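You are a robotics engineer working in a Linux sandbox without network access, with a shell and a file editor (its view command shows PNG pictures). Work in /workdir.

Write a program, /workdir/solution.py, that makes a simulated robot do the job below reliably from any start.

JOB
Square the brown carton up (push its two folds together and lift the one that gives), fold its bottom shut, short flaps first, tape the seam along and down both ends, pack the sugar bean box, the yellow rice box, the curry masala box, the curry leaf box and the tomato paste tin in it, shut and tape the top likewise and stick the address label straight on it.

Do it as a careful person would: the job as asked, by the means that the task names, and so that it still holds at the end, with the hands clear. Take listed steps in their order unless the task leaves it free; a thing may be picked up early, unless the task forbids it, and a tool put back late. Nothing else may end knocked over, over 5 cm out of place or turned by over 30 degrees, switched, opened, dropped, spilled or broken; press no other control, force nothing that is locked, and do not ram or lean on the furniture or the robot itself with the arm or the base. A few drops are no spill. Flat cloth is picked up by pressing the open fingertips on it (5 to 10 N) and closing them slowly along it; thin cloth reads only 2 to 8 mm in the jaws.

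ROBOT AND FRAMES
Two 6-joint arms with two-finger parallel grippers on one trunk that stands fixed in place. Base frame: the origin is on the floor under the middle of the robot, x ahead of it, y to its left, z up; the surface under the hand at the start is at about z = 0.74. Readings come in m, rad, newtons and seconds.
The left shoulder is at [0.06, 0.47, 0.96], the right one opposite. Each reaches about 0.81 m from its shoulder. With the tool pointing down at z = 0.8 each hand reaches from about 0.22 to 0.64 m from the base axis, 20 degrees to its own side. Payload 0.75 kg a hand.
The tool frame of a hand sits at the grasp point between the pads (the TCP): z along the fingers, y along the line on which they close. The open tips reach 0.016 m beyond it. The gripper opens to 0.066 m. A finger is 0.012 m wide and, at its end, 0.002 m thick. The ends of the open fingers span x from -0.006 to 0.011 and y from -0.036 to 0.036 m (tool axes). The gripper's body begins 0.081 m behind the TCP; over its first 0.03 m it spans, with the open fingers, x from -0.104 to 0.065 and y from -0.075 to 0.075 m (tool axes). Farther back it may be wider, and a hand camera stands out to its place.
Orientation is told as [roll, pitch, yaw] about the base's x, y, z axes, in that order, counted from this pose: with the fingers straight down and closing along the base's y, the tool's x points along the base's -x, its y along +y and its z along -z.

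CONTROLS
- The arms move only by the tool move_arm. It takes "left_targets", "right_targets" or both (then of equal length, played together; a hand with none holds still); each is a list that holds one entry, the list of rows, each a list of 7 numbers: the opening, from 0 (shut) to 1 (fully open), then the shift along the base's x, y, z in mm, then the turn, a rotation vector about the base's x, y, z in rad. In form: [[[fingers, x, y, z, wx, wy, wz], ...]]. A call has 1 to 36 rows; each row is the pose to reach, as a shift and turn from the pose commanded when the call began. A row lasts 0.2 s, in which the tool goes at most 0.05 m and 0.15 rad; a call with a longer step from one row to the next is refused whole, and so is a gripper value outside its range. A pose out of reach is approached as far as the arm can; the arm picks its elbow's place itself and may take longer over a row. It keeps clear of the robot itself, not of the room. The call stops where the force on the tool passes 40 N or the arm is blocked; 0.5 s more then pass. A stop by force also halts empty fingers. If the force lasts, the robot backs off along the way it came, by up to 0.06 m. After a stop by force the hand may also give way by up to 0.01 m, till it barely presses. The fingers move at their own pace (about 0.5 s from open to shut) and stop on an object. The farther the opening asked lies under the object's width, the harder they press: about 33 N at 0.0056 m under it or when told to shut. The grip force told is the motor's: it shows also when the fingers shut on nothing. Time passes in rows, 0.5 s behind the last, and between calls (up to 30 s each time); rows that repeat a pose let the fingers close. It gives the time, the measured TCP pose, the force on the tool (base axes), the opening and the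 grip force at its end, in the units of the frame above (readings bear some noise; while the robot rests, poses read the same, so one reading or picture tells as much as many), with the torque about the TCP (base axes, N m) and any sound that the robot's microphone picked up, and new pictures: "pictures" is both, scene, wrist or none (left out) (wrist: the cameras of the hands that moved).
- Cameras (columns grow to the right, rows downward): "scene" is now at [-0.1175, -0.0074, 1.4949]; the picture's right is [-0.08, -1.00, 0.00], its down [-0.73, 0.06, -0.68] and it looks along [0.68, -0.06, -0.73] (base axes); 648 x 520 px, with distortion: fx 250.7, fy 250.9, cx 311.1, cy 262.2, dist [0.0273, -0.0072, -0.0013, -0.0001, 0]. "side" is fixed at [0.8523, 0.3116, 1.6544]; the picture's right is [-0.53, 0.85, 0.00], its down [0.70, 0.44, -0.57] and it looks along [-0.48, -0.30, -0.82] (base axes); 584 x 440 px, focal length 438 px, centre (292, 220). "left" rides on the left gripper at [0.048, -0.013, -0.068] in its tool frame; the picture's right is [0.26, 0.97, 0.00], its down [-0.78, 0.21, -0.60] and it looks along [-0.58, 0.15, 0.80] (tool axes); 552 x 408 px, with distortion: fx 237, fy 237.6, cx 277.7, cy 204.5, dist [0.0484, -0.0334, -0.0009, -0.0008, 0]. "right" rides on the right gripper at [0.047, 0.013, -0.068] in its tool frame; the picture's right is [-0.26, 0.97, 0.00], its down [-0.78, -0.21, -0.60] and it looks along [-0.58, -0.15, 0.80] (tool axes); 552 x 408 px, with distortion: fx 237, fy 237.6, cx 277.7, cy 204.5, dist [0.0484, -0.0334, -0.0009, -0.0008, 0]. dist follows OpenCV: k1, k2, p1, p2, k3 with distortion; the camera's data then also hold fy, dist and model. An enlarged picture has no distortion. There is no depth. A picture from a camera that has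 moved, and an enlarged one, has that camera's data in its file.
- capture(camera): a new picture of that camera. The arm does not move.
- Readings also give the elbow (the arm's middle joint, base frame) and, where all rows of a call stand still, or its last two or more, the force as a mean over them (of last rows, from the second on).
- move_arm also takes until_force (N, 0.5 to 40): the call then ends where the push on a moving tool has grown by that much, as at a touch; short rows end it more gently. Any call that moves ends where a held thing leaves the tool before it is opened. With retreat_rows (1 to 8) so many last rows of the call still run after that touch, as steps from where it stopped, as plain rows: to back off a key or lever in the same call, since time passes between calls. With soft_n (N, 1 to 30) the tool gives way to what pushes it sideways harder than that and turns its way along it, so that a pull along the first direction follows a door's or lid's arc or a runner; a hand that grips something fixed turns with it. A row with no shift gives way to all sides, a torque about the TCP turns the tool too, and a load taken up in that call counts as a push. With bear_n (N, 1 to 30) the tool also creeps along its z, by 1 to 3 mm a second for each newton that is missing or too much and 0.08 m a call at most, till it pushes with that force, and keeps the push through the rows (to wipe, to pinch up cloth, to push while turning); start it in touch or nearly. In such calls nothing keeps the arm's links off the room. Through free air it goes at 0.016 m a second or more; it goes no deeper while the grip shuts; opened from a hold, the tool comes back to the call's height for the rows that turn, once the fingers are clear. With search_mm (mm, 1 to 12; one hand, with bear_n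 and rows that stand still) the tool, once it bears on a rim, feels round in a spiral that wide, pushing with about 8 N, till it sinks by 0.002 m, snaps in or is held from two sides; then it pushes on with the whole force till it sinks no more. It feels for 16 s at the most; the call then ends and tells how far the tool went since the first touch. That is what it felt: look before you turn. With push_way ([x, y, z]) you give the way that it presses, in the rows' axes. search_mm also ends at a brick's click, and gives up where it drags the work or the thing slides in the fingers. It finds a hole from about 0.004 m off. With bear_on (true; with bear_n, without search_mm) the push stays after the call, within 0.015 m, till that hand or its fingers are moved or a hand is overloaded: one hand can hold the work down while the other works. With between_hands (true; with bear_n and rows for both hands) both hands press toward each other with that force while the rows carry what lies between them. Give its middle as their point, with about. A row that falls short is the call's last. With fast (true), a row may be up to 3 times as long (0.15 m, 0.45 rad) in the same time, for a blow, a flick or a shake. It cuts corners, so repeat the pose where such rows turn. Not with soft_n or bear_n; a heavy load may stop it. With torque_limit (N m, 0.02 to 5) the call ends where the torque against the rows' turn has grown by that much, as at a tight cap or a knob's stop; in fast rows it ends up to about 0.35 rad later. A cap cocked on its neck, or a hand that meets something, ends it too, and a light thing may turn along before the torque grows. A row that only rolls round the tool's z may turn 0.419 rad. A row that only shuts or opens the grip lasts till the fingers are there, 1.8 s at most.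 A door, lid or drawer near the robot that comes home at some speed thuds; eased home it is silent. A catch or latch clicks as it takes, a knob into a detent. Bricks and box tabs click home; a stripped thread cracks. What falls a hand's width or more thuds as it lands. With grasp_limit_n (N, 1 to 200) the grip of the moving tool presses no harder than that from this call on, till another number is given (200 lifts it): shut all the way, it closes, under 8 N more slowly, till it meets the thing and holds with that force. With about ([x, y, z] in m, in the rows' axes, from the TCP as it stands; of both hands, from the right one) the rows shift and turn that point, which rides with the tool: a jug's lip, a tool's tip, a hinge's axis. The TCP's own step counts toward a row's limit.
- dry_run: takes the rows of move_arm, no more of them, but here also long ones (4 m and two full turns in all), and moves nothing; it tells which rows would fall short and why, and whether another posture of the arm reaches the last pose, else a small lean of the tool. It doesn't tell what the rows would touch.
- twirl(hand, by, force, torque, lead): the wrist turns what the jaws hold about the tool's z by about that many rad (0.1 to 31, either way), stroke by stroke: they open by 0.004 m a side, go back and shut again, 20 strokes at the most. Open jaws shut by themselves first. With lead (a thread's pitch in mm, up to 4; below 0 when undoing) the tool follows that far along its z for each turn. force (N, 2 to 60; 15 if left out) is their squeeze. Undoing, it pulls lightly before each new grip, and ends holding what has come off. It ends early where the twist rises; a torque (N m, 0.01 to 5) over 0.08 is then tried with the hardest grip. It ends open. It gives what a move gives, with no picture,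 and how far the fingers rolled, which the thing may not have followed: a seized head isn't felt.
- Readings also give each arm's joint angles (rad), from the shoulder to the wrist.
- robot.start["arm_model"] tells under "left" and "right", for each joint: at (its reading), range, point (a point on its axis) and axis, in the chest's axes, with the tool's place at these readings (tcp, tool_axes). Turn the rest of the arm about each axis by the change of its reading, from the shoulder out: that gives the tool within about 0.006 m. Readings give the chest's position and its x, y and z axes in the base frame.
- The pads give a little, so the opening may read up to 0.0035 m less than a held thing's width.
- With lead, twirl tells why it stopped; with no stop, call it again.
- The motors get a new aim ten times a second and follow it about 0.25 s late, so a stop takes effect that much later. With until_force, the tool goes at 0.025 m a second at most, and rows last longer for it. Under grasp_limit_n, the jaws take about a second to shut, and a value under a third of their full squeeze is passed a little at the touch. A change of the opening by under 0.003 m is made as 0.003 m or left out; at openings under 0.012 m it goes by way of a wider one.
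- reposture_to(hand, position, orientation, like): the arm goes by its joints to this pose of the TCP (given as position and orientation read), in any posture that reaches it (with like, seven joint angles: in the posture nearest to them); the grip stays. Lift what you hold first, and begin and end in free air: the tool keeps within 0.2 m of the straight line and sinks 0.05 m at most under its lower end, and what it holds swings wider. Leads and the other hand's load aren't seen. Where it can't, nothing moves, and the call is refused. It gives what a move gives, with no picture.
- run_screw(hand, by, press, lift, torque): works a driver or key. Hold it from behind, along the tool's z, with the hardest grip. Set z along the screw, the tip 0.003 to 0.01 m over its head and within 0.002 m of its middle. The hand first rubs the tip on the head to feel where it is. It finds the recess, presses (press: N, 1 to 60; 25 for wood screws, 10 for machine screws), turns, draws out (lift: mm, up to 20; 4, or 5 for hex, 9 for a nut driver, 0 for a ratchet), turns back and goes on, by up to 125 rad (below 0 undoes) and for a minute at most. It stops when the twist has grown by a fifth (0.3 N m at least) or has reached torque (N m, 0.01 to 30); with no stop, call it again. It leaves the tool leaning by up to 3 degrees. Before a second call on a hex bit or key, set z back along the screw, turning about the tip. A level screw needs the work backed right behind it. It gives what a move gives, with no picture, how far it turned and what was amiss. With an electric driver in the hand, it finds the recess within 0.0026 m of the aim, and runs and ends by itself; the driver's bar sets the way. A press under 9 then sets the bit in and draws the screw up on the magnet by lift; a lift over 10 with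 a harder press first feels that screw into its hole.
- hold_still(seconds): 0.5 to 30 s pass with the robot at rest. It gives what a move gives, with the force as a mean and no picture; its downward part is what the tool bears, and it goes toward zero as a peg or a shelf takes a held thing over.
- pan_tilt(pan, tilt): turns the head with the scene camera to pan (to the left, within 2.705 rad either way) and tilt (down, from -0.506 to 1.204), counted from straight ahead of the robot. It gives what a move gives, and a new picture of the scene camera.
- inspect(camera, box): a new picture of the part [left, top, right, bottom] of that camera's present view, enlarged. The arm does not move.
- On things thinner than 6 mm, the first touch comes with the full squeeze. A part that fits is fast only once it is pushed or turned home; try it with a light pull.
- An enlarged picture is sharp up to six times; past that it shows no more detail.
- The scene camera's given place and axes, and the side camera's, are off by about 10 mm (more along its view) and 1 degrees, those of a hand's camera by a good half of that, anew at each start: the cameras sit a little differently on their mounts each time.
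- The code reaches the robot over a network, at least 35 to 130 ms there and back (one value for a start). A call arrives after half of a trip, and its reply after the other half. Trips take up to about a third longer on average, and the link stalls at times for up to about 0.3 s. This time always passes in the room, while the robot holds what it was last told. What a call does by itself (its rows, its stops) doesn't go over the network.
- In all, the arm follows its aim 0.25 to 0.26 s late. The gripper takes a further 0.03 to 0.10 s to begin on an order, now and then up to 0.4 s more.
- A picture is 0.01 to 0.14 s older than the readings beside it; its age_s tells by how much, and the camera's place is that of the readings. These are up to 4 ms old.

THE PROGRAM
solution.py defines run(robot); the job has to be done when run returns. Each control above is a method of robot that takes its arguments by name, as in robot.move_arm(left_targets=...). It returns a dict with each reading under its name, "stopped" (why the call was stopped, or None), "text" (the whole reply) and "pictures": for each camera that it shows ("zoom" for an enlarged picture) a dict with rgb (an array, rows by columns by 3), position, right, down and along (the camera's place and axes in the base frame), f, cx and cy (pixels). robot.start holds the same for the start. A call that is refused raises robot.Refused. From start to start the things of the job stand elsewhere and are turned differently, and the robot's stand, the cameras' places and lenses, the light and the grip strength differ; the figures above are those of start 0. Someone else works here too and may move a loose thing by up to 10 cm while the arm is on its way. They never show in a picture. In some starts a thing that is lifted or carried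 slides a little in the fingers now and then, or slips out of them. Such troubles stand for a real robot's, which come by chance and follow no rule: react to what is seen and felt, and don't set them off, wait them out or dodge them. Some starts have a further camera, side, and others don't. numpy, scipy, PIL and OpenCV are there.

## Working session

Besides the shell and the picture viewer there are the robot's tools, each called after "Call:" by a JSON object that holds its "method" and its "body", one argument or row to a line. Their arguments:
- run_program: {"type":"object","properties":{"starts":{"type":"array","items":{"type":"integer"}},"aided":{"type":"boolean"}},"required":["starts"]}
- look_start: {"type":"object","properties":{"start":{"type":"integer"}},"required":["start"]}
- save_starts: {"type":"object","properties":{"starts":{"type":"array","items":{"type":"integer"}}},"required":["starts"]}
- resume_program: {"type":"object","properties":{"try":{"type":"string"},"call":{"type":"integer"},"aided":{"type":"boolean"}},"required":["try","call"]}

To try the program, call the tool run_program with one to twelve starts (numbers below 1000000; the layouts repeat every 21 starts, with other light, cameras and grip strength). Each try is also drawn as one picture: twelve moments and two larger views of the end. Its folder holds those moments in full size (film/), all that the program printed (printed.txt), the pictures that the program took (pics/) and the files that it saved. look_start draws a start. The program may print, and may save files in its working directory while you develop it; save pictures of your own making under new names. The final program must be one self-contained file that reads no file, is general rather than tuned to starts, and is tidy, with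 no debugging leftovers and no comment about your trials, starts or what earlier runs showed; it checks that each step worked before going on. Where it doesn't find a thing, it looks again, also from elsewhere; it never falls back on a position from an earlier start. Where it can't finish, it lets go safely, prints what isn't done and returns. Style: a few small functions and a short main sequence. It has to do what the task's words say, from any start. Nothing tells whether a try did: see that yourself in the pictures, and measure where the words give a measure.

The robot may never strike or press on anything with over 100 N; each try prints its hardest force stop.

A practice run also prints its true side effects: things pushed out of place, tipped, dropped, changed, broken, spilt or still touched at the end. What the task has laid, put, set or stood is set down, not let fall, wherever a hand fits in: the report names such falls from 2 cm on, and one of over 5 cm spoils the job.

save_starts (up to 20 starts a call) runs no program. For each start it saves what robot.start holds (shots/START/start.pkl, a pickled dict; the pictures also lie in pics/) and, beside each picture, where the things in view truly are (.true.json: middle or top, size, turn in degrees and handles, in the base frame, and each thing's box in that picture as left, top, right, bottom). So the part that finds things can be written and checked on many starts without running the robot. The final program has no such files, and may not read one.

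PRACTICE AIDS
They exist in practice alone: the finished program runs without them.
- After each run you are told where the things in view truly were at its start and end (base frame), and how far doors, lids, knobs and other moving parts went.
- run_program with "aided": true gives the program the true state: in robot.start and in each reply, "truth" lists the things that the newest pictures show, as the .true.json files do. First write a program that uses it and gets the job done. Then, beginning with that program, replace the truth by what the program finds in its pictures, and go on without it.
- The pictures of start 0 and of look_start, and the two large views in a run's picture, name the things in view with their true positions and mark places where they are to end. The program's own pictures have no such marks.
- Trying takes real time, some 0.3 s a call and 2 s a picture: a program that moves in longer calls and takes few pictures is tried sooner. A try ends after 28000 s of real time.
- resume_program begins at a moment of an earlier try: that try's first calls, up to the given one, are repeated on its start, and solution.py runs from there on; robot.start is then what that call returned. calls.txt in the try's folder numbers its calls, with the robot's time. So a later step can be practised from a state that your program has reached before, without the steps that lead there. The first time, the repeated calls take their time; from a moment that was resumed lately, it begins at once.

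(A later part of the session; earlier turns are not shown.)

```bash
cd /workdir; cat src/e_tape.py src/i_main.py
```

```text
# ---------------------------------------------------------------- taping

ROLLER = vec(0.232, -0.036, 0.003)
GUN_WIDTH = 0.022
CARRY = vec(0.2, -0.45, 2.3, 0, 0.5, -2.6)

# Places of the roller: along the seam, above it, the handle's lean, and a shift and cant that offset the arm's sideways give.
BEFORE_WALL = (-0.016, -0.04, 3)
ON_FAR_WALL = [(0.016, up, 3, 0.004) for up in (-0.04, -0.012)]
ON_SEAM = [(along, -0.011, lean, -0.006, cant) for along, lean, cant in ((0.08, 10, 3.3), (0.16, 15, 3.3), (0.24, 25, 2.5))]
ROUND_NEAR_EDGE = [(0.256, -0.002, 25), (0.27, -0.004, 30), (0.274, -0.008, 45), (0.266, -0.016, 58), (0.248, -0.016, 58)]
ON_NEAR_WALL = [(0.226, -0.018, 58), (0.226, -0.035, 58), (0.226, -0.058, 57),
                (0.228, -0.058, 50), (0.231, -0.058, 44), (0.234, -0.058, 38), (0.238, -0.058, 32)]
OFF_WALL = [(0.29, -0.045, 35), (0.31, 0.03, 50)]


class Held:
    """A thing in a hand, with its origin and axes in the tool's."""

    def tool_pose(self, origin, axes):
        R = axes @ self.axes.T
        return origin - R @ self.origin, R


class Gun(Held):
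    """The tape gun, for the right hand. Its axes: along the handle, towards the roll, and up as it lies."""

    def __init__(self, rig, eyes):
        self.rig, self.eyes, self.arm = rig, eyes, rig.right
        self.pose = self.home = self.side = None
        self.touched = False

    def seek(self):
        """Find the gun; its home is where someone else last put it."""
        last = vec(0.42, -0.36, TABLE) if self.pose is None else on_table([0.06 * X], self.pose)[0]
        pose, self.side = self.eyes.seek('tape gun', find_gun, 0.3, [last], PLACES[::-1])
        if self.home is None or (not self.touched and moved(self.pose, pose, 0.05) > 0.025):
            self.home = pose
        self.pose, self.touched = pose, False
        log('gun lies', pose, self.side, 'home', self.home); self.rig.thing('gun')  #D

    @staticmethod
    def roomy(pose):
        """The pose, moved ahead if the leaning hand would have no room between the gun and the robot's stand."""
        return pose + (0.335 - pose[0]) * heading(pose[2]) if pose[0] < 0.32 else pose

    def lead_by_handle(self, way, speed):
        """Pinch the handle from above at the first pose of a way, either way round, follow the way and let go."""
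        rig, arm = self.rig, self.arm
        ways = [[(p, R @ about_z(about)) for p, R in [(way[0][0] - 0.06 * way[0][1][:, 2], way[0][1])] + way] for about in (0, np.pi)]
        way = max(ways, key=lambda way: min(arm.posture(way)[1], 0.2))
        rig.reach(arm, way, 0.8, height=1.03)
        self.touched = True
        rig.pinch({arm: way[1:2]}, GUN_WIDTH)
        rig.move({arm: way[2:]}, speed=speed, spin=0.5)
        rig.show('led', arm); rig.snap(); rig.thing('gun')  #D
        let_go(rig, arm)
        self.seek()

    def turn_over(self, goal):
        """Lift the gun by its handle's end till it hangs, turn it, and tip it over its roller to lie hub up, heading for the goal."""
        def hand(at, yaw, lean=0):
            return at, about_z(yaw) @ rot(Y, -lean) @ DOWN

        arm, length, start = self.arm, 0.283, on_table([vec(-0.04, 0, GUN_LEVEL)], self.pose)[0]
        end = on_table([vec((0.28 - goal[0]) / np.cos(goal[2]), 0, GUN_LEVEL + 0.004)], goal)[0]
        half_turn, high = np.pi * (self.side < 0), TABLE + length + 0.05
        arc = [hand(end + length * ((1 - np.cos(a)) * heading(goal[2]) + (np.sin(a) - 0.1 * np.sin(a) ** 4) * Z), goal[2], 25 * np.sin(a))
               for a in np.radians(np.linspace(90, 0, 10))]
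        lifted, middle = (arm.within(vec(*at[:2], high), 0.45) for at in (start, (start + arc[0][0]) / 2))
        stretch = np.arcsin(min(norm(start - arm.within(start, 0.55)) / 0.2, 0.7)) * np.cross(arm.outward(start), Z)
        spin = wrap(goal[2] + half_turn - self.pose[2])
        self.lead_by_handle([(start, turn(stretch) @ hand(start, self.pose[2])[1]), hand(lifted, self.pose[2])]
                            + [hand(middle, self.pose[2] + t * spin) for t in (0.25, 0.5, 0.75, 1)]
                            + [(p, R @ about_z(half_turn)) for p, R in [(vec(*arc[0][0][:2], high), arc[0][1])] + arc], 0.07)

    def bring(self, goal):
        """Get the lying gun to a pose, hub up."""
        if self.side < 0 or abs(wrap(goal[2] - self.pose[2])) > 0.7 or norm((self.pose - self.arm.shoulder)[:2]) > 0.56:
            self.turn_over(goal)
        if self.side > 0 and moved(self.pose, goal, 0.05) > 0.015:
            self.lead_by_handle([(vec(*pose[:2], TABLE + GUN_LEVEL), about_z(pose[2]) @ DOWN) for pose in (self.pose, goal)], 0.04)
        if self.side < 0 or moved(self.pose, goal, 0.05) > 0.025:
            raise Failed('the tape gun did not get to its place')

    def bring_home(self):
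        self.seek()
        self.bring(self.home)

    def upright(self, box, along, up, lean, across=0.0, cant=0.0):
        """The tool pose for a place of the roller, counted from the far end of the seam."""
        axes = rot(box.m, cant) @ rot(box.w, -lean) @ np.column_stack([-Z, -box.m, -box.w])
        return self.tool_pose(box.at(along - 0.122, across, up + 0.0025) - axes @ ROLLER, axes)

    def roller(self, p, R):
        return p + R @ (self.origin + self.axes @ ROLLER)

    def lag(self, way):
        arm = self.arm
        return (self.roller(arm.aim_p, arm.aim_R) - self.roller(arm.p, arm.R)) @ way

    def lying(self, pose):
        """The hand's pose on the lying gun, and a posture above it from which the wrist can turn the gun upright."""
        origin, axes = vec(*pose[:2], TABLE + GUN_LEVEL), about_z(pose[2])
        for tilt in (0, 3, -3, 6, -6, 9, -9, 12, -12):
            p, R = self.tool_pose(origin, rot(axes[:, 0], tilt) @ axes)
            q, margin = self.arm.posture([(p + 0.05 * Z, R), (p, R)], lambda q: q[3] + q[5] < 0)
            if margin > 0.07:
                return p, R, q
        raise Failed('the tape gun is out of reach')

    def take(self):
        """Grip the handle leaning, so that it comes to rest against the palm."""
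        rig, arm = self.rig, self.arm
        self.seek()
        self.bring(self.roomy(self.home))
        self.axes = tool(rot(Y, -44) @ -Z, -Y).T
        self.origin = self.axes @ vec(-0.04, 0, 0.006)
        p, R, q = self.lying(self.pose)
        rig.go(arm, grip=0.8)
        rig.assume(arm, CARRY)
        rig.assume(arm, q)
        rig.go(arm, p, R, speed=0.08, free=True)
        seen, support = track_gun(self.eyes.scene(vec(*self.pose[:2], TABLE) + 0.06 * heading(self.pose[2]), 0.2), self.pose)
        log('gun at hand', self.pose, seen, round(support, 2)); rig.thing('gun')  #D
        if support < 0.3 or moved(self.pose, seen, 0.05) > 0.015:
            raise Failed('the tape gun has been moved')
        self.touched = True
        rig.pinch({arm: [(p, R)]}, GUN_WIDTH)
        arm.load = (4.0, self.origin + self.axes @ vec(0.11, 0.005, 0))
        rig.shift(arm, 0.05 * Z, speed=0.06)
        rig.sweep(arm, CARRY)
        self.origin, self.axes = rot(Y, -5) @ self.origin, rot(Y, -5) @ self.axes
        if not arm.holds(GUN_WIDTH):
            raise Failed('the tape gun slipped')

    def measure(self):
        """See how the gun has settled in the fingers; gives how much of its outline was found."""
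        arm = self.arm

        def held(x):
            return turn(x[3:]) @ self.origin + x[:3], turn(x[3:]) @ self.axes

        def shape(x):
            origin, axes = held(x)
            return [arm.p + (origin + part @ axes.T) @ arm.R.T for part in GUN_RED]

        view = self.eyes.scene(np.concatenate(shape(np.zeros(6))).mean(0), 0.2)
        x, support = fit([view], [view.colour(*RED, value=0.15)], shape, np.zeros(6), vec(0.004, 0.002, 0.004, 0.01, 0.1, 0.01),
                         (0.025, 0.012, 0.006, 0.004))
        dbg_gun(self, view, shape(x), held(x), x, support)  #D
        self.origin, self.axes = held(x)
        return support

    def put_down(self):
        rig, arm = self.rig, self.arm
        p, R, q = self.lying(self.roomy(self.home))
        rig.sweep(arm, CARRY)
        rig.sweep(arm, q)
        rig.go(arm, p + 0.012 * Z, speed=0.06, free=True)
        rig.settle(arm)
        with contextlib.suppress(Failed):
            rig.go(arm, p - 0.003 * Z, speed=0.03)
            arm.load = NO_LOAD
            rig.go(arm, p)
        arm.load = NO_LOAD
        rig.snap(); rig.thing('gun'); rig.show('down', arm)  #D
        rig.go(arm, grip=0.8, hold=2)
        rig.shift(arm, 0.06 * Z, speed=0.08)
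        rig.park(arm)


def roll(gun, box, points, into=0 * X, press=0.0):
    """Take the roller through points, pressing into a face so that the hand is held back by at least so much."""
    rig, arm, deeper = gun.rig, gun.arm, 0.0

    def to(point):
        p, R = gun.upright(box, *point)
        rig.go(arm, p + deeper * into, R, speed=0.04, spin=0.4, hold=1)
        dbg_roll(gun, box, point)  #D
        if norm(gun.lag(np.eye(3))) > 0.04:
            raise Failed('the roller is stuck')

    to(points[0])
    missing = press - gun.lag(into)
    if missing > 0.018:
        raise Failed('the roller does not bear on the carton')
    if missing > 0.001:
        deeper = min(missing + 0.001, 0.01)
        to(points[0])
    for point in points[1:]:
        to(point)


def climb_edge(gun, box):
    """Roll from where the far wall is felt onto the seam; the soft arm may hang low, so go higher until the roller is over the edge."""
    wall = (gun.roller(gun.arm.p, gun.arm.R) - box.at(-0.122)) @ box.m
    roll(gun, box, [(wall + 0.014, 0.001, 5)])
    for up in (0.007, 0.012, 0.017, 0.022):
        roll(gun, box, [(wall + 0.019, up, 8)])
        if up - gun.lag(Z) > 0.007 and gun.lag(box.m) < 0.006:
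            return roll(gun, box, [(wall + 0.03, *ON_SEAM[0][1:]), ON_SEAM[0]], -Z, 0.017)
    raise Failed('the roller did not get over the edge')


def start_tape(rig, box, gun):
    """Roll the tape up the far wall and onto the seam, while the left hand holds the flaps."""
    p, R = gun.upright(box, -0.034, -0.04, 3)
    rig.sweep(gun.arm, joints_for(gun.arm.side, vec(p[0] - 0.05, p[1] - 0.17, max(p[2] + 0.04, 1.08)), R))
    gun.measure()
    rig.go(gun.arm, *gun.upright(box, -0.034, -0.04, 3), speed=0.1, free=True)
    rig.settle(gun.arm)
    if gun.measure() < 0.3:
        raise Failed('the tape gun does not sit right in the hand')
    rig.sounds = ''
    roll(gun, box, [BEFORE_WALL])
    roll(gun, box, ON_FAR_WALL, box.m, 0.021)
    climb_edge(gun, box)
    if 'rip' not in rig.sounds or 'snap' in rig.sounds:
        raise Failed('the tape did not take hold')


def finish_tape(rig, box, gun):
    """Roll the tape along the seam and down the near wall and cut it; the left hand makes way and pins the carton."""
    left = rig.left
    pin, R = by_tip(box.at(-0.03, 0.058, 0.0025), facing(-Z - 0.4 * box.w - 0.1 * box.m, box.m, box.w), 0)
    rig.shift(left, 0.05 * Z, speed=0.06)
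    rig.shift(left, 0.2 * box.w + 0.04 * Z)
    rig.glide(left, pin + 0.06 * Z + 0.17 * box.w + 0.08 * box.m, R)
    roll(gun, box, ON_SEAM, -Z, 0.017)
    rig.go(left, pin + 0.03 * Z, free=True)
    rig.go(left, pin - 0.016 * Z, speed=0.05)
    roll(gun, box, ROUND_NEAR_EDGE)
    torn = 'snap' in rig.sounds
    roll(gun, box, ON_NEAR_WALL, -box.m, 0.016)
    roll(gun, box, OFF_WALL)
    if torn:
        raise Failed('the tape tore')


def leave_seam(rig, box, gun):
    """Lift both hands off the carton and bring the gun round to its side."""
    left, right = rig.arms
    roller = gun.roller(right.p, right.R) - box.at(-LENGTH / 2)
    behind_wall = roller @ box.m < 0 and roller[2] < 0
    off = -0.15 * box.w - (0.02 + right.lag(box.m)) * box.m if behind_wall else np.clip(0.09 - roller[2], 0, 0.09) * Z
    rig.move({left: [(left.aim_p + 0.095 * Z,)], right: [(right.aim_p + off,)]}, speed=0.08)
    rig.park(left)
    rig.go(right, vec(0.36, -0.28, 1.17), gun.upright(box, 0, 0, 3)[1])


def tape_shows(view, box, end):
    """Whether the wall at one end of the seam (1 near, -1 far) has the tape's stronger colour well down."""
    def saturation(down, *across):
        points = [box.at(end * (LENGTH + CARD) / 2, side * a, -down) for a in across for side in (1, -1)]
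        return np.median(sample(view.saturation, view.project(vec(*points))))

    log('tape', end, [round(float(saturation(d, 0.004, 0.012) - saturation(d, 0.05, 0.06)), 2) for d in (0.005, 0.015, 0.025, 0.035, 0.045, 0.055, 0.065)]); dbg_wall(view, box, end)  #D
    return all(saturation(down, 0.004, 0.012) > saturation(down, 0.05, 0.06) + 0.06 for down in (0.015, 0.03))


def check_tape(job, shape):
    job.see(shape, (90, 90), (90, 55))
    box = Box(job.carton, RIMS[shape])
    dbg_tape(job, shape)  #D
    view = job.eyes.scene(box.top, 0.2)
    log('shut', round(float(box.lightness(view, 0)), 2))  #D
    if box.lightness(view, 0) < 1:
        raise Failed('the tape does not hold the flaps')
    far = job.eyes.glance(job.rig.right, box.at(-LENGTH / 2, 0, -0.025), 0.6 * box.m + 0.3 * box.w - 0.8 * Z, 0.2)
    if not tape_shows(view, box, 1) & tape_shows(far, box, -1):
        raise Failed('the tape does not run down both ends')


def see_held(job, shape):
    """Where the carton stands while the left hand holds it shut, since the hand may have shoved it."""
    view = job.eyes.scene(Box(job.carton, RIMS[shape]).top, 0.3)
    seen, support = fit([view], [card_mask(view)], shape, np.r_[job.carton[:3], SHUT[:2]], vec(0.02, 0.02, 0.1, 0.01, 0.01))
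    log('held', ((seen - job.carton)[:3] * [1000, 1000, 57.3]).round(1), round(support, 2)); job.rig.ang()  #D
    if support > 0.3 and moved(job.carton[:3], seen[:3], 0.12) > 0.009:
        job.carton = seen
    return Box(job.carton, RIMS[shape])


def tape_shut(job, shape):
    """Tape the seam that faces up."""
    rig, gun = job.rig, job.gun
    if rig.parked(rig.left):
        fold_long(job, shape)
    box = see_held(job, shape)
    rig.retry(gun.take, rig.right)
    try:
        if rig.left.lag(-Z) < 0.008:
            rig.shift(rig.left, -0.016 * Z, speed=0.05)
        start_tape(rig, box, gun)
        finish_tape(rig, box, gun)
    finally:
        with contextlib.suppress(Failed):
            leave_seam(rig, box, gun)
        for _ in range(3):
            if rig.right.holds(GUN_WIDTH):
                with contextlib.suppress(Failed):
                    gun.put_down()
        rig.withdraw()
    check_tape(job, shape)


# ---------------------------------------------------------------- the job

def get_ready(job):
    job.rig.park()
    calibrate(job.rig, job.eyes)
    job.gun = Gun(job.rig, job.eyes)
    job.bench = Bench(job.rig, job.eyes, job.gun)


STEPS = (('finding the carton', get_ready, 2),
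         ('squaring the carton up', square_up, 1),
         ('standing it up', stand_up, 3),
         ('turning it to the working place', turn_endwise, 3),
         ('folding the short bottom flaps', fold_short, 3),
         ('shutting and taping the bottom', lambda job: tape_shut(job, upturned), 3),
         ('clearing the tape gun away', lambda job: job.gun.bring_home(), 3),
         ('tipping the carton on end', tip_on_end, 3),
         ('setting it upright', set_upright, 3),
         ('packing the goods', pack, 1),
         ('shutting the top', fold_top, 3),
         ('taping the top', lambda job: tape_shut(job, closing), 3),
         ('sticking the label on', stick_label, 1),
         ('putting the tape gun back', lambda job: job.gun.bring_home(), 3))


def run(robot):
    job = Job(robot)
    for done, (_, step, tries) in enumerate(STEPS):
        try:
            job.rig.retry(lambda: step(job), tries=tries)
        except Failed as trouble:
            with contextlib.suppress(Failed, robot.Refused):
                job.rig.withdraw()
            print(f'Stopped: {trouble}. Not done:', ', '.join(name for name, _, _ in STEPS[done:]))
            return
    print('The carton is packed, taped and labelled.')
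```

```bash
cd /workdir; cat src/g_pack.py; cat tmp/s.py
```

```text
# ---------------------------------------------------------------- packing

HAND = np.concatenate([lattice((-0.035, 0.035), (-0.075, 0.075), (-0.105, -0.07)),
                       lattice((-0.104, -0.04), (-0.022, 0.022), (-0.13, -0.081)),
                       lattice((0.035, 0.065), (-0.025, 0.025), (-0.1, -0.06)),
                       lattice((-0.035, 0.035), (-0.035, 0.035), (-0.22, -0.11), step=0.03)])
FEEDER = [block((-0.036, 0.085), (-0.06, 0.06), (0, 0.075)), block((-0.057, 0), (-0.038, 0.038), (0.073, 0.077))]
GUN = [block((-0.066, 0.07), (-0.012, 0.012), (0, 0.044)), block((0.06, 0.245), (-0.048, -0.005), (0, 0.055))] + [
    block((-0.055, 0.055), (-0.023, 0.023), (0, 0.054)) @ rot(Z, a) + vec(0.124, 0.027, 0) for a in (0, 45, 90, 135)]
GUN_ROOM = block((-0.17, 0.25), (-0.07, 0.08), (0, 0.1))
WORKING_PLACE = np.array([solid((0.35, 0.265, 0.1), vec(0.359, -0.033, WORKING_YAW)), solid((0.31, 0.29, 0.1), vec(0.345, -0.025, 0))])
FLOOR = 0.0075
SLOTS = {SUGAR: (0.058, -0.005, 0, 0), RICE: (-0.012, -0.008, 0, 0.011), MASALA: (0.06, -0.003, 0.042, 0),
         LEAF: (-0.01, 0.026, 0.042, 0.014), TIN: (-0.012, -0.046, 0.042, 0.016)}


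def hand_points(opening):
    """Points that fill the hand, in its tool axes."""
    fingers = [block((-0.001 - 0.4 * d, 0.005, 0.011 + 0.2 * d), (opening / 2, opening / 2 + 0.003 + 0.4 * d), (TIP - d,))
               for d in np.arange(0, 0.08, 0.007)]
    return np.concatenate([HAND] + [finger * [1, side, 1] for finger in fingers for side in (1, -1)])


def filling(thing, pose):
    """Points that fill a thing on the table."""
    length, width, height = thing.size
    if thing.round:
        return drum(*pose[:2], width / 2, TABLE + np.linspace(0, height, 4))
    return on_table([lattice((-length / 2, length / 2), (-width / 2, width / 2), (0, height))], pose)[0]


def clearance(points, solids):
    """Least distance of points from blocks; below zero inside one."""
    edges = solids[:, [4, 2, 1]] - solids[:, :1]
    size = np.linalg.norm(edges, axis=2)
    out = np.abs((points - solids.mean(1)[:, None]) @ (edges / size[..., None]).transpose(0, 2, 1)) - size[:, None] / 2
    return (np.linalg.norm(np.maximum(out, 0), axis=2) + np.minimum(out.max(2), 0)).min()


def free_way(arm, options, solids, opening, first):
    """(room, poses) of a way down to one of the options: (cost, position, axes, held points in the tool's axes)."""
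    hand = hand_points(opening)
    slopes = [0 * X] + [s * heading(a) for s in (0.15, 0.4) for a in np.arange(8) * np.pi / 4]

    def room_at(p, R, points):
        return clearance(p + points @ R.T, solids) if arm.margin(joints_for(arm.side, p, R)) > 0.07 else -1

    ranked = sorted(((min(room_at(p, R, hand), 0.01), cost, p, R, held) for cost, p, R, held in options), key=lambda o: o[1] - o[0])
    best = (-0.02, -1, None)
    for room, cost, p, R, held in ranked[:20]:
        start, points = p - first * R[:, 2], np.r_[hand, held]
        inward = np.cross(arm.outward(p), Z)
        for lean, slope in itertools.product((0, 12, 24), slopes):
            way, least = [], room
            for t in np.linspace(0, 1, 13)[1:]:
                if least - cost > best[0] + 0.0005:
                    way.append((start + t * (0.975 - start[2]) * (Z + slope), rot(inward, lean * t) @ R))
                    least = min(least, room_at(*way[-1], points))
            if least - cost > best[0] + 0.0005:
                best = (least - cost, least, [way[-1], (start, R), (p, R)])
    return best[1:]


def carried_along(hand, before, after):
    """The pose of a hand that keeps its place on a thing whose pose on the table changes."""
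    spin = about_z(after[2] - before[2])
    return vec(*after[:2], 0) + spin @ (hand[0] - vec(*before[:2], 0)), spin @ hand[1]


def leaning(yaw, tilt, roll):
    """Tool axes closing across a heading, leant by tilt towards the heading and rolled about it."""
    a = heading(yaw)
    return rot(a, roll) @ tool(-Z - np.tan(np.radians(tilt)) * a, np.cross(a, Z))


def plan_grasp(rig, thing, pose, solids):
    """(room, way down, arm) for the better hand. A rolled hand goes down till its lower finger touches the table."""
    options, points = [], filling(thing, pose)
    for yaw, tilt, roll, off in itertools.product(pose[2] + np.radians(range(0, 360, 30 if thing.round else 180)), (10, 2, 18, 26, 40),
                                                  range(-24, 25, 6), (0,) if thing.round else (0, 0.012, -0.012)):
        level = max(0.45 * thing.size[2] - 0.0004 * abs(roll), 0.033 * np.sin(np.radians(abs(roll))) + 0.006 * np.sin(np.radians(tilt)) - 0.001)
        p, R = by_tip(vec(*pose[:2], TABLE + level) + off * heading(yaw), leaning(yaw, tilt, roll))
        cost = 0.0001 * abs(tilt - 10) + 0.006 * (tilt > 30) + 0.00001 * roll ** 2 + 0.2 * abs(off)
        options.append((cost, p, R, (points - p) @ R))
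    plans = [(*free_way(arm, options, solids, JAWS, 0.55 * thing.size[2] + 0.016), arm) for arm in rig.arms]
    return max(plans, key=lambda plan: plan[0] - 0.01 * norm(plan[2].shoulder[:2] - pose[:2]))


def plan_drop(arm, thing, held, slot, box, solids):
    """(room, way down) to set a held thing crosswise on a point in the carton."""
    options = []
    for way, tilt, roll, off in itertools.product((1, -1), (-4, 3, 10, 17), range(-20, 21, 4), (0, 0.005, -0.005, 0.01, -0.01)):
        R = leaning(box.pose[2] + way * np.pi / 2, tilt, roll)
        points = held @ R.T
        p = slot + off * box.w - vec(*points.mean(0)[:2], points[:, 2].min())
        slant = np.ptp(points[:, 2]) - thing.size[2]
        if slant < 0.028:
            options.append((0.3 * slant + 0.3 * abs(off), p, R, held))
    return free_way(arm, options, solids, min(thing.size[1] + 0.01, JAWS), 0)


class Bench:
    """What lies on the table besides the carton, and the moves that carry the goods."""

    def __init__(self, rig, eyes, gun):
        self.rig, self.eyes, self.gun = rig, eyes, gun
        self.goods, self.label, self.doubted = {}, vec(0.58, 0.28, 0), None

    def look(self):
        self.gun.seek()
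        self.seek_label()
        for thing in GOODS:
            self.seek(thing)

    def seek_label(self):
        self.label = self.eyes.seek(LABEL.name, find_label, 0.25, [vec(*self.label[:2], TABLE + FEEDER_TOP)], PLACES)

    def seek(self, thing):
        last = [vec(*self.goods[thing][:2], TABLE)] if thing in self.goods else []
        self.goods[thing] = self.eyes.seek(thing.name, thing.find, 0.25, last, PLACES, also=[self.eyes.from_ahead])
        return self.goods[thing]

    def solids(self, parts, without):
        return np.array([*parts, STAND, *on_table(FEEDER, self.label), *on_table(GUN, self.gun.pose),
                         *(solid(thing.size, pose) for thing, pose in self.goods.items() if thing is not without)])

    def pick(self, thing, parts):
        """Take a thing off the table; gives the arm, the way it took, and the thing's points in the tool's axes.

        If the hand's camera misses it, the head looks again, and is believed if it finds it unmoved."""
        rig, pose = self.rig, self.seek(thing)
        room, way, arm = plan_grasp(rig, thing, pose, self.solids(parts, thing))
        log(thing.name, pose, arm.name, round(room, 4))  #D
        if room < 0.001:
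            raise Failed(f'there is no room to grip the {thing.name}')
        rig.go(arm, grip=1.0, grasp_limit_n=200)
        rig.sweep(arm, joints_for(arm.side, *way[0]), 0.04)
        rig.go(arm, *way[1], speed=0.1, free=True)
        view = self.eyes.hand(arm)
        seen = thing.track(view, pose)
        rig.keep(view, 'hand', pose=pose, name=thing.name); log('  seen', seen, round(thing.dbg, 2)); rig.thing(thing.name)  #D
        if seen is None or moved(pose, seen, 0.06) > 0.012:
            doubted, self.doubted, seen = self.doubted, pose, pose
            if doubted is None or norm((doubted - pose)[:2]) > 0.004:
                rig.go(arm, *way[0])
                raise Failed(f'the {thing.name} was not where it had been seen')
        self.goods[thing], way = seen, [carried_along(step, pose, seen) for step in way]
        rig.go(arm, *way[1], speed=0.05)
        rig.settle(arm)
        rig.go(arm, *way[2], speed=0.05)
        rig.show('down', arm)  #D
        if arm.lag(-Z) < 0.009:
            rig.go(arm, grip=0, hold=5, grasp_limit_n=12)
        held = (filling(thing, seen) - arm.p) @ arm.R
        if not arm.holds(thing.size[1]):
            rig.move({arm: [(None, None, 1.0)] * 3 + way[1::-1]}, grasp_limit_n=200)
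            raise Failed(f'the {thing.name} was not gripped')
        rig.move({arm: way[1::-1]}, speed=0.1)
        dbg_held(rig, arm, thing, held)  #D
        return arm, way, held

    def lay(self, arm, thing, way, slide=0 * X):
        """Set the held thing down by a way, after sliding it along just above its place."""
        rig, (p, R) = self.rig, way[-1]
        rig.sweep(arm, joints_for(arm.side, *way[0]), 0.06)
        dbg_held(rig, arm, thing)  #D
        if not arm.holds(thing.size[1]):
            raise Failed(f'the {thing.name} slipped')
        rig.go(arm, p + 0.007 * Z, R, speed=0.08, free=True)
        rig.settle(arm)
        rig.move({arm: [(p + slide + 0.005 * Z,), (p + slide - 0.001 * Z,)]}, speed=0.03)
        rig.show('set', arm); dbg_held(rig, arm, thing)  #D
        if not arm.holds(thing.size[1]) or arm.lag(-Z) > 0.02:
            raise Failed(f'the {thing.name} did not get to its place')
        rig.go(arm, grip=min((thing.size[1] + 0.009) / JAWS, 1), hold=3, grasp_limit_n=200)
        rig.move({arm: [(p + slide + 0.03 * Z,), way[0]]}, speed=0.08)
        rig.park(arm)

    def lay_aside(self, arm, thing, grasp, parts, needed=()):
        """Set the held thing down where it and the hand have room, out of the blocks of room that are needed."""
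        pose, solids = self.goods[thing], self.solids(parts, thing)
        needed = np.array([*needed, *solids, *on_table([GUN_ROOM], self.gun.pose)])
        alike = [at for other, at in self.goods.items() if other is not thing and other.colour == thing.colour]
        hand, best = hand_points(JAWS), (-1, pose, grasp)
        for x, y, spin in itertools.product(np.arange(0.32, 0.59, 0.02), np.arange(0.2, 0.53, 0.02), (0, 45, -45, 90)):
            goal = vec(x, -arm.side * y, pose[2] + np.radians(spin))
            end, own = carried_along(grasp, pose, goal), filling(thing, goal)
            cost = 0.02 * moved(pose, goal, 0.05) + 0.02 * any(norm((at - goal)[:2]) < 0.16 for at in alike)
            room = min(clearance(own, needed), 0.57 - np.abs(own[:, 1]).max(), 0.03)
            if room - cost > best[0] and all(arm.margin(joints_for(arm.side, end[0] + up * Z, end[1])) > 0.15 for up in (0, 0.2)):
                room = min(room, 2 * clearance(end[0] + hand @ end[1].T, solids))
                best = max(best, (room - cost, goal, end), key=lambda b: b[0])
        _, goal, (p, R) = best
        log('aside', goal, round(best[0], 3))  #D
        self.lay(arm, thing, [(p + 0.2 * Z, R), (p, R)])
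        self.goods[thing] = goal

    def set_aside(self, thing, parts, needed):
        arm, way, _ = self.pick(thing, parts)
        self.lay_aside(arm, thing, way[-1], [*parts, *opened(np.r_[PACKING_POSE, -0.6, -0.6])], needed)


def put_in(job, thing):
    bench, (along, across, up, slide) = job.bench, SLOTS[thing]
    job.see(opened, (-35, -35))
    box, parts = Box(job.carton, FLOOR), opened(job.carton)
    arm, way_back, held = bench.pick(thing, parts)
    room, way = plan_drop(arm, thing, held, box.at(along, across, up), box, np.array(parts))
    log('drop', round(room, 4))  #D
    try:
        if room < 0.004:
            raise Failed(f'there is no room to put the {thing.name} in')
        bench.lay(arm, thing, way, slide * box.m)
    except Failed:
        if arm.holds(thing.size[1]):
            job.rig.shift(arm, max(way_back[0][0][2] - arm.p[2], 0) * Z, speed=0.08)
            bench.lay_aside(arm, thing, way_back[-1], parts)
        raise
    del bench.goods[thing]


def pack(job):
    for thing in GOODS:
        job.rig.retry(lambda: put_in(job, thing), tries=5)
    dbg_packed(job)  #D
# offline prelude for the src build
import json,sys,glob,pickle,os
src=''.join(open(f).read() for f in sorted(glob.glob('/workdir/src/[a-y]_*.py')))
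exec('\n'.join(l for l in src.split('\n') if not l.endswith('#D')))
np.set_printoptions(precision=3,suppress=True,linewidth=200)
def loadv(f,cam=None):
    d=pickle.load(open(f,'rb')); v=View.__new__(View); v.__dict__.update(d['view']); v.rgb=np.float32(v.rgb)
    cam=cam or 'scene'; d['v']=v.balance(d['white'][cam]); return d
def picview(f):
    c=json.load(open(f[:-4]+'.json')); c=c.get('camera',c) if isinstance(c.get('camera'),dict) else c
    return View(dict(c,rgb=cv2.imread(f)[...,::-1]))
def bgr(v,g=1.2): return np.clip(v.rgb*g,0,255).astype(np.uint8)[...,::-1].copy()
def dots(im,v,parts,col=(255,0,255)):
    for p in v.project(outline(v,parts)[0]@np.concatenate(parts)): cv2.circle(im,tuple(int(a) for a in p),1,col,-1)
    return im
def tile(ims,cols,W=420,names=None):
    H=int(W*.8); out=[]
    for i,im in enumerate(ims):
        k=min(W/im.shape[1],H/im.shape[0]); im=cv2.resize(im,None,fx=k,fy=k,interpolation=cv2.INTER_AREA); c=np.zeros((H,W,3),np.uint8); c[:im.shape[0],:im.shape[1]]=im[:H,:W]
        if names: cv2.putText(c,str(names[i]),(3,14),0,.45,(0,255,255),1)
        out.append(c)
    while len(out)%cols: out.append(out[0]*0)
    cv2.imwrite('/workdir/tmp/m.png',np.vstack([np.hstack(out[i:i+cols]) for i in range(0,len(out),cols)]))
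def truth(n):
    T={t['name']:t for f in glob.glob(f'/workdir/shots/{n}/pics/*.true.json') for t in json.load(open(f))['things']}
    t=T['brown carton back wall']; a=unit(t['axis']); yaw=np.arctan2(a[0],-a[1]); yaw=wrap(yaw+np.pi/2,np.pi)-np.pi/2; u=heading(yaw)
    T['flat']=np.r_[vec(*t['centre'][:2])-.085*u[:2],yaw]
    return T
def fake_arm(side,q=None):
    a=Arm('right' if side>0 else 'left',side); a.q=joints_for(side,PARKED*[1,side,1],DOWN) if q is None else q; a.aim_at(a.q); a.p,a.R=a.aim_p,a.aim_R; return a
def fake_gun():
    g=Gun.__new__(Gun); g.arm=fake_arm(1); g.axes=tool(rot(Y,-44)@-Z,-Y).T; g.origin=g.axes@vec(-.04,0,.006); g.origin,g.axes=rot(Y,-5)@g.origin,rot(Y,-5)@g.axes; return g
```

```bash
cd /workdir; cat x.sh b.sh final.sh sum.sh; cat src/z_dbg.py; sed -n 470,520p runs/095_start102/calls.txt
```

```text
#!/bin/bash
# x.sh tmp/exp.py : dev build with an experiment's own run()
cd /workdir; (cat src/[a-z]_*.py; echo "SNAP=1"; cat $1) > solution.py && python3 -m py_compile solution.py
#!/bin/bash
# b.sh [ck|None] [until] [snap]   dev build
cd /workdir; ck=${1:-None}; [[ $ck != None && $ck != {* ]] && ck="'$ck'"
(cat src/[a-z]_*.py; printf "SNAP=${3:-1}\ndef run(robot): go(robot,$ck,${2:-99})\n") > solution.py && python3 -m py_compile solution.py
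#!/bin/bash
cd /workdir; cat src/[a-y]_*.py | grep -v '#D$' > solution.py && python3 -m py_compile solution.py && python3 -m pyflakes solution.py 2>/dev/null; wc -l solution.py
#!/bin/bash
# sum.sh run : short summary of the logs
for d in $(ls -d /workdir/runs/$1_* | sort -V); do n=${d##*start}; echo "== $n (layout $((n%21)))"; grep -E "TROUBLE|FAILED|STOP|DONE|Traceback|Error|label at|REFUSED|thud${2:+|$2}" $d/log.txt $d/printed.txt -h | sed 's/(the readings are from after.*//; s/; the commanded pose is.*one//' | cut -c1-150 | head -${3:-12}; done


# ---- development helpers
import pickle, os, traceback, time
np.set_printoptions(precision=4, suppress=True, linewidth=200)
_log=open('log.txt','w',buffering=1); DBG={}; CUR=[None]
def log(*a): print(*a,file=_log)
Rig0=Rig
class Rig(Rig0):
    n=0; t=0
    def note(s,r):
        s.last=r; s.t=r.get('t',s.t); CUR[0]=s
        if r.get('stopped'): log(f'[{s.n}]  STOP',r['stopped'][:130])
        extra=[l for l in r['text'].split('\n') if not l.startswith(('left_','right_','t:','chest','head','left joints','right joints','stop')) and 'times; it' not in l and l and l!='taken' and not re.fullmatch(r'heard: rip(, rip)*',l)]
        if extra and s.n: log(f'[{s.n}]  text:',str(extra).replace('out of reach, approached as far as the arm can','')[:200])
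        return Rig0.note(s,r)
    def call(s,name,**kw):
        s.n+=1
        try: return Rig0.call(s,name,**kw)
        except s.robot.Refused as e: s.n-=1; log(f'[{s.n}] REFUSED',name,str(e)[:150]); raise
    def trouble(s,e): log(f'[{s.n}] TROUBLE',str(e)[:110],*[f'{t.name}:{t.lineno}' for t in traceback.extract_tb(e.__traceback__)[1:] if t.name not in('<lambda>','retry','move','play','go')]); s.show(); s.call('capture',camera='scene'); s.ang()
    def show(s,tag='',*hs):
        for h in hs or s.arms:
            log(f'[{s.n}] {tag} {h.name[0]} p{np.round(h.p,3)} dp{np.round((h.p-h.aim_p)*1000).astype(int)} dR{np.round(np.degrees(rotvec(h.R@h.aim_R.T)),1)} f{np.round(h.force).astype(int)} w{h.width} q{np.round(h.q,1)}')
    def snap(s,cam='scene'):
        if SNAP or cam is None: return s.call('capture',camera='scene')
    def ang(s,tag=''):
        sh=lambda n:''.join(w[0] if w!='back' else 'k' for w in n.split()[2:])
        if s.last.get('truth'): log(f'[{s.n}]',tag,' '.join(sorted(f"{sh(t['name'])}={t['now']:.0f}" for t in s.last.get('truth',[]) if 'now' in t)),*[(t['centre'],t['yaw'],t['tilt']) for t in s.last.get('truth',[]) if t['name']=='brown carton'])
    def truth(s,name): return next((t for t in s.last.get('truth') or [] if name in t['name']),None)
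    def thing(s,name):
        t=s.truth(name)
        if t: log(f'[{s.n}]',name,[t.get(k) for k in ('centre','yaw','tilt')])
    def keep(s,view,tag,**kw):
        d={k:v for k,v in view.__dict__.items() if k not in('hue','saturation','value','robot')}; d['rgb']=np.uint8(d['rgb'].round())
        pickle.dump(dict(view=d,white=JOB[0].eyes.white,truth=s.last.get('truth'),**kw),open(f'v{s.n:03d}_{tag}.pkl','wb'))
JOB=[None]; THINGS={t.name:t for t in (*GOODS,HANDLE,LABEL)}
def save(job,done):
    class P(pickle.Pickler):
        def persistent_id(s,o):
            if o is job.rig.robot: return ('robot',)
            if o is job.rig.last or isinstance(o,np.ndarray) and o.size>1e5: return ('none',)
            if isinstance(o,Thing): return ('thing',o.name)
            if isinstance(o,type) and globals().get(o.__name__) is o: return ('cls',o.__name__)
    with open(f'ck{job.rig.n}.pkl','wb') as f: P(f).dump((job,done))
    log('checkpoint',job.rig.n,STEPS[done][0],round(job.rig.t),f'cpu {time.process_time():.0f}')
def load(robot,ck):
    class U(pickle.Unpickler):
        def persistent_load(s,i): return robot if i[0]=='robot' else None if i[0]=='none' else THINGS[i[1]] if i[0]=='thing' else globals()[i[1]]
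    job,done=U(open('/workdir/runs/'+ck+'.pkl','rb')).load(); job.rig.note(robot.start)
    for a in job.rig.arms: a.shoulder=SHOULDER*[1,a.side,1]; a.adrift=getattr(a,'adrift',False)
    job.bench.doubted=None
    return job,done+(int(ck[:3])<=82 and done>=2)
def draw(v,name,parts=None,mask=None):
    im=np.clip(v.rgb*1.2,0,255).astype(np.uint8)[...,::-1].copy()
    if mask is not None: cv2.drawContours(im,cv2.findContours(np.uint8(mask),cv2.RETR_LIST,cv2.CHAIN_APPROX_NONE)[0],-1,(0,255,0),1)
    if parts is not None:
        for p in v.project(outline(v,parts)[0]@np.concatenate(parts)): cv2.circle(im,tuple(int(a) for a in p),1,(255,0,255),-1)
    cv2.imwrite(f'{name}{CUR[0].n:03d}.png',im)
def unfold(v,box,W=.0005):
    a=np.arange(-.09,.09,W); ims=[]
    for kind,r in (('top',np.arange(-.122,.122,W)),('near',np.arange(0,-.1,-W))):
        A,B=np.meshgrid(a,r)
        P=box.top-A[...,None]*box.w+(B[...,None]*box.m+.0025*Z if kind=='top' else (B[...,None]+.0025)*Z+.122*box.m)
        im=np.clip(sample(v.rgb,v.project(P))*1.5,0,255).astype(np.uint8)[...,::-1].copy()
        for k in range(0,len(r),int(round(.01/W))): im[k,:8]=255
        im[0]=(0,255,0); ims.append(im)
    return np.vstack(ims)
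def dbg_fit(view,shape,x,score,start):
    draw(view,'fit',shape(x)); CUR[0].keep(view,'box',x=x,shape=shape.__name__); log('see',shape.__name__,x[:2].round(4),np.degrees(x[2:]).round(1),round(score,2),start if any(start) else '')
def dbg_gun(g,view,parts,held,x,support):
    draw(view,'gun',parts); a=g.arm; g.rig.keep(view,'gun',p=a.p,R=a.R,origin=g.origin,axes=g.axes); log('gun',(x[:3]*1000).round(1),np.degrees(x[3:]).round(1),round(support,2))
def dbg_roll(gun,box,pt):
    B=np.array([box.m,box.w,Z]); r=gun.arm; rig=gun.rig; rips='r'*' '.join(re.findall('heard.*',rig.last['text'])).count('rip'); more=[np.degrees(B@rotvec(r.R@r.aim_R.T)).round(1)]
    if SNAP>1:
        rig.snap(); t=rig.truth('gun'); A=r.R@gun.axes
        if t: more+=[t['tilt'],round(float(np.degrees(np.arccos(A[2,2]))),1),(B@(vec(*t['centre'])-r.p-r.R@gun.origin)*1000).round(),t['yaw']]
    log(' ',rig.n,tuple(round(float(a),3) for a in pt),(B@(r.p+r.R@(gun.origin+gun.axes@ROLLER)-box.at(pt[0]-.122,0,pt[1]+.0025))*1000).round(),(B@r.force).round(),rips,*more)
def dbg_tape(job,shape):
    box=Box(job.carton,RIMS[shape]); v=job.eyes.scene(box.top,.2); job.rig.keep(v,'tape',x=job.carton,rim=RIMS[shape]); cv2.imwrite(f'tape{job.rig.n:03d}.png',unfold(v,box))
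def dbg_wall(v,box,end):
    A,B=np.meshgrid(np.arange(-.09,.09,.001),np.arange(.02,-.11,-.001)); P=box.top-end*A[...,None]*box.w+np.minimum(B,0)[...,None]*Z+end*(.122-np.maximum(B,0))[...,None]*box.m
    im=sample(v.rgb,v.project(P)); im=np.clip(im*130/np.median(im[30:100]),0,255).astype(np.uint8)[...,::-1].copy(); im[20::10,:6]=255; im[20,::3]=(0,255,0); cv2.imwrite(f'wall{CUR[0].n:03d}{"nf"[end<0]}.png',im)
def dbg_held(rig,arm,thing,held=None):
    if held is not None: DBG['held']=held.mean(0)
    if SNAP and rig.robot.start.get('truth'):
        v=JOB[0].eyes.hand(arm); rig.keep(v,'held',name=thing.name,p=arm.p,R=arm.R,held=DBG['held']); t=rig.truth(thing.name)
        if t: log('   in hand',(((vec(*t['centre'])-arm.p)@arm.R-DBG['held'])*1000).round(),t['yaw'],t['tilt'],arm.width)
def dbg_packed(job):
    rig=job.rig; rig.call('capture',camera='scene'); box=Box(job.carton,FLOOR)
    log(*[(t['name'][:12],((vec(*t['centre'])-box.top)@np.c_[box.m,box.w,Z]).round(3),t['yaw'],t['tilt']) for t in rig.last.get('truth') or [] if t['name'] in [g.name for g in GOODS]])
def dbg_label(job,box,pose):
    log('label at',None if pose is None else (((vec(*pose[:2],0)-box.top)@np.c_[box.m,box.w]).round(4),round(np.degrees(wrap(pose[2]-box.pose[2],np.pi)),1)),round(getattr(LABEL,'dbg',0),2)); job.rig.thing('label'); dbg_tape(job,closing)
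def go(robot,ck=None,until=99):
    if isinstance(ck,dict): ck=min(ck,key=lambda k:abs(ck[k]-robot.start['t']))
    job,done=load(robot,ck) if ck else (Job(robot),-1); JOB[0]=job
    for k,(name,step,tries) in enumerate(STEPS):
        if done<k<=until:
            try: job.rig.retry(lambda:step(job),tries=tries)
            except Failed as e:
                log('FAILED',name,e); print('FAILED',name,e); return job
            save(job,k)
    log('DONE'); return job
def dbg_still(job,shape):
    box=Box(job.carton,RIMS[shape]); v=job.eyes.scene(box.top,.3); g=np.r_[job.carton[:3],1.57,1.57]
    x,s=fit([v],[card_mask(v)],shape,g,vec(.02,.02,.1,.01,.01)); job.rig.keep(v,'still',x=g,shape=shape.__name__); draw(v,'still',shape(x)); log('still',((x-g)[:3]*[1000,1000,57.3]).round(1),round(s,2)); job.rig.ang()
470 801.8 s inspect
471 803.1 s move_arm
472 805.9 s reposture_to
473 807.6 s reposture_to
474 809.0 s move_arm
475 809.0 s inspect
476 809.9 s move_arm
477 810.9 s move_arm
478 811.8 s move_arm
479 813.6 s move_arm
480 815.2 s move_arm
481 819.0 s move_arm
482 823.1 s move_arm
483 823.2 s inspect
484 825.8 s move_arm
485 826.8 s move_arm
486 827.8 s move_arm
487 827.9 s inspect
488 829.3 s move_arm
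489 831.1 s move_arm
490 832.0 s move_arm
491 833.6 s move_arm
492 835.0 s move_arm
493 836.4 s move_arm
494 837.4 s move_arm
495 838.2 s move_arm
496 839.8 s move_arm
497 840.6 s move_arm
498 842.6 s move_arm
499 843.4 s move_arm
500 845.2 s move_arm
501 847.8 s reposture_to
502 849.8 s move_arm
503 853.9 s move_arm
504 857.6 s move_arm
505 859.0 s move_arm
506 860.2 s move_arm
507 861.0 s move_arm
508 862.8 s move_arm
509 864.2 s move_arm
510 867.3 s reposture_to
511 867.4 s inspect
512 869.2 s move_arm
513 871.9 s move_arm
514 872.9 s move_arm
515 874.1 s move_arm
516 877.7 s move_arm
517 878.5 s move_arm
518 882.0 s move_arm
519 882.8 s move_arm
520 891.3 s hold_still
```

```bash
cd /workdir; ls runs/095_start102 runs/095_start102/pics | head -120
```

```text
runs/095_start102:
calls.txt
film
film.png
pics
printed.txt
solution.py

runs/095_start102/pics:
000_left.json
000_left.png
000_right.json
000_right.png
000_scene.json
000_scene.png
000_side.json
000_side.png
003_zoom.json
003_zoom.png
004_zoom.json
004_zoom.png
007_left.json
007_left.png
009_left.json
009_left.png
011_left.json
011_left.png
013_left.json
013_left.png
016_left.json
016_left.png
018_left.json
018_left.png
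020_left.json
020_left.png
023_left.json
023_left.png
025_left.json
025_left.png
028_left.json
028_left.png
030_left.json
030_left.png
032_left.json
032_left.png
036_right.json
036_right.png
038_right.json
038_right.png
040_right.json
040_right.png
043_right.json
043_right.png
045_right.json
045_right.png
047_right.json
047_right.png
050_right.json
050_right.png
052_right.json
052_right.png
054_right.json
054_right.png
056_right.json
056_right.png
059_right.json
059_right.png
062_right.json
062_right.png
064_zoom.json
064_zoom.png
068_zoom.json
068_zoom.png
069_zoom.json
069_zoom.png
072_left.json
072_left.png
074_zoom.json
074_zoom.png
075_zoom.json
075_zoom.png
076_zoom.json
076_zoom.png
077_zoom.json
077_zoom.png
078_zoom.json
078_zoom.png
079_zoom.json
079_zoom.png
080_zoom.json
080_zoom.png
081_zoom.json
081_zoom.png
082_zoom.json
082_zoom.png
083_zoom.json
083_zoom.png
084_zoom.json
084_zoom.png
085_zoom.json
085_zoom.png
091_left.json
091_left.png
119_zoom.json
119_zoom.png
127_zoom.json
127_zoom.png
133_zoom.json
133_zoom.png
160_zoom.json
160_zoom.png
161_zoom.json
161_zoom.png
182_zoom.json
182_zoom.png
183_zoom.json
183_zoom.png
203_zoom.json
203_zoom.png
204_zoom.json
```

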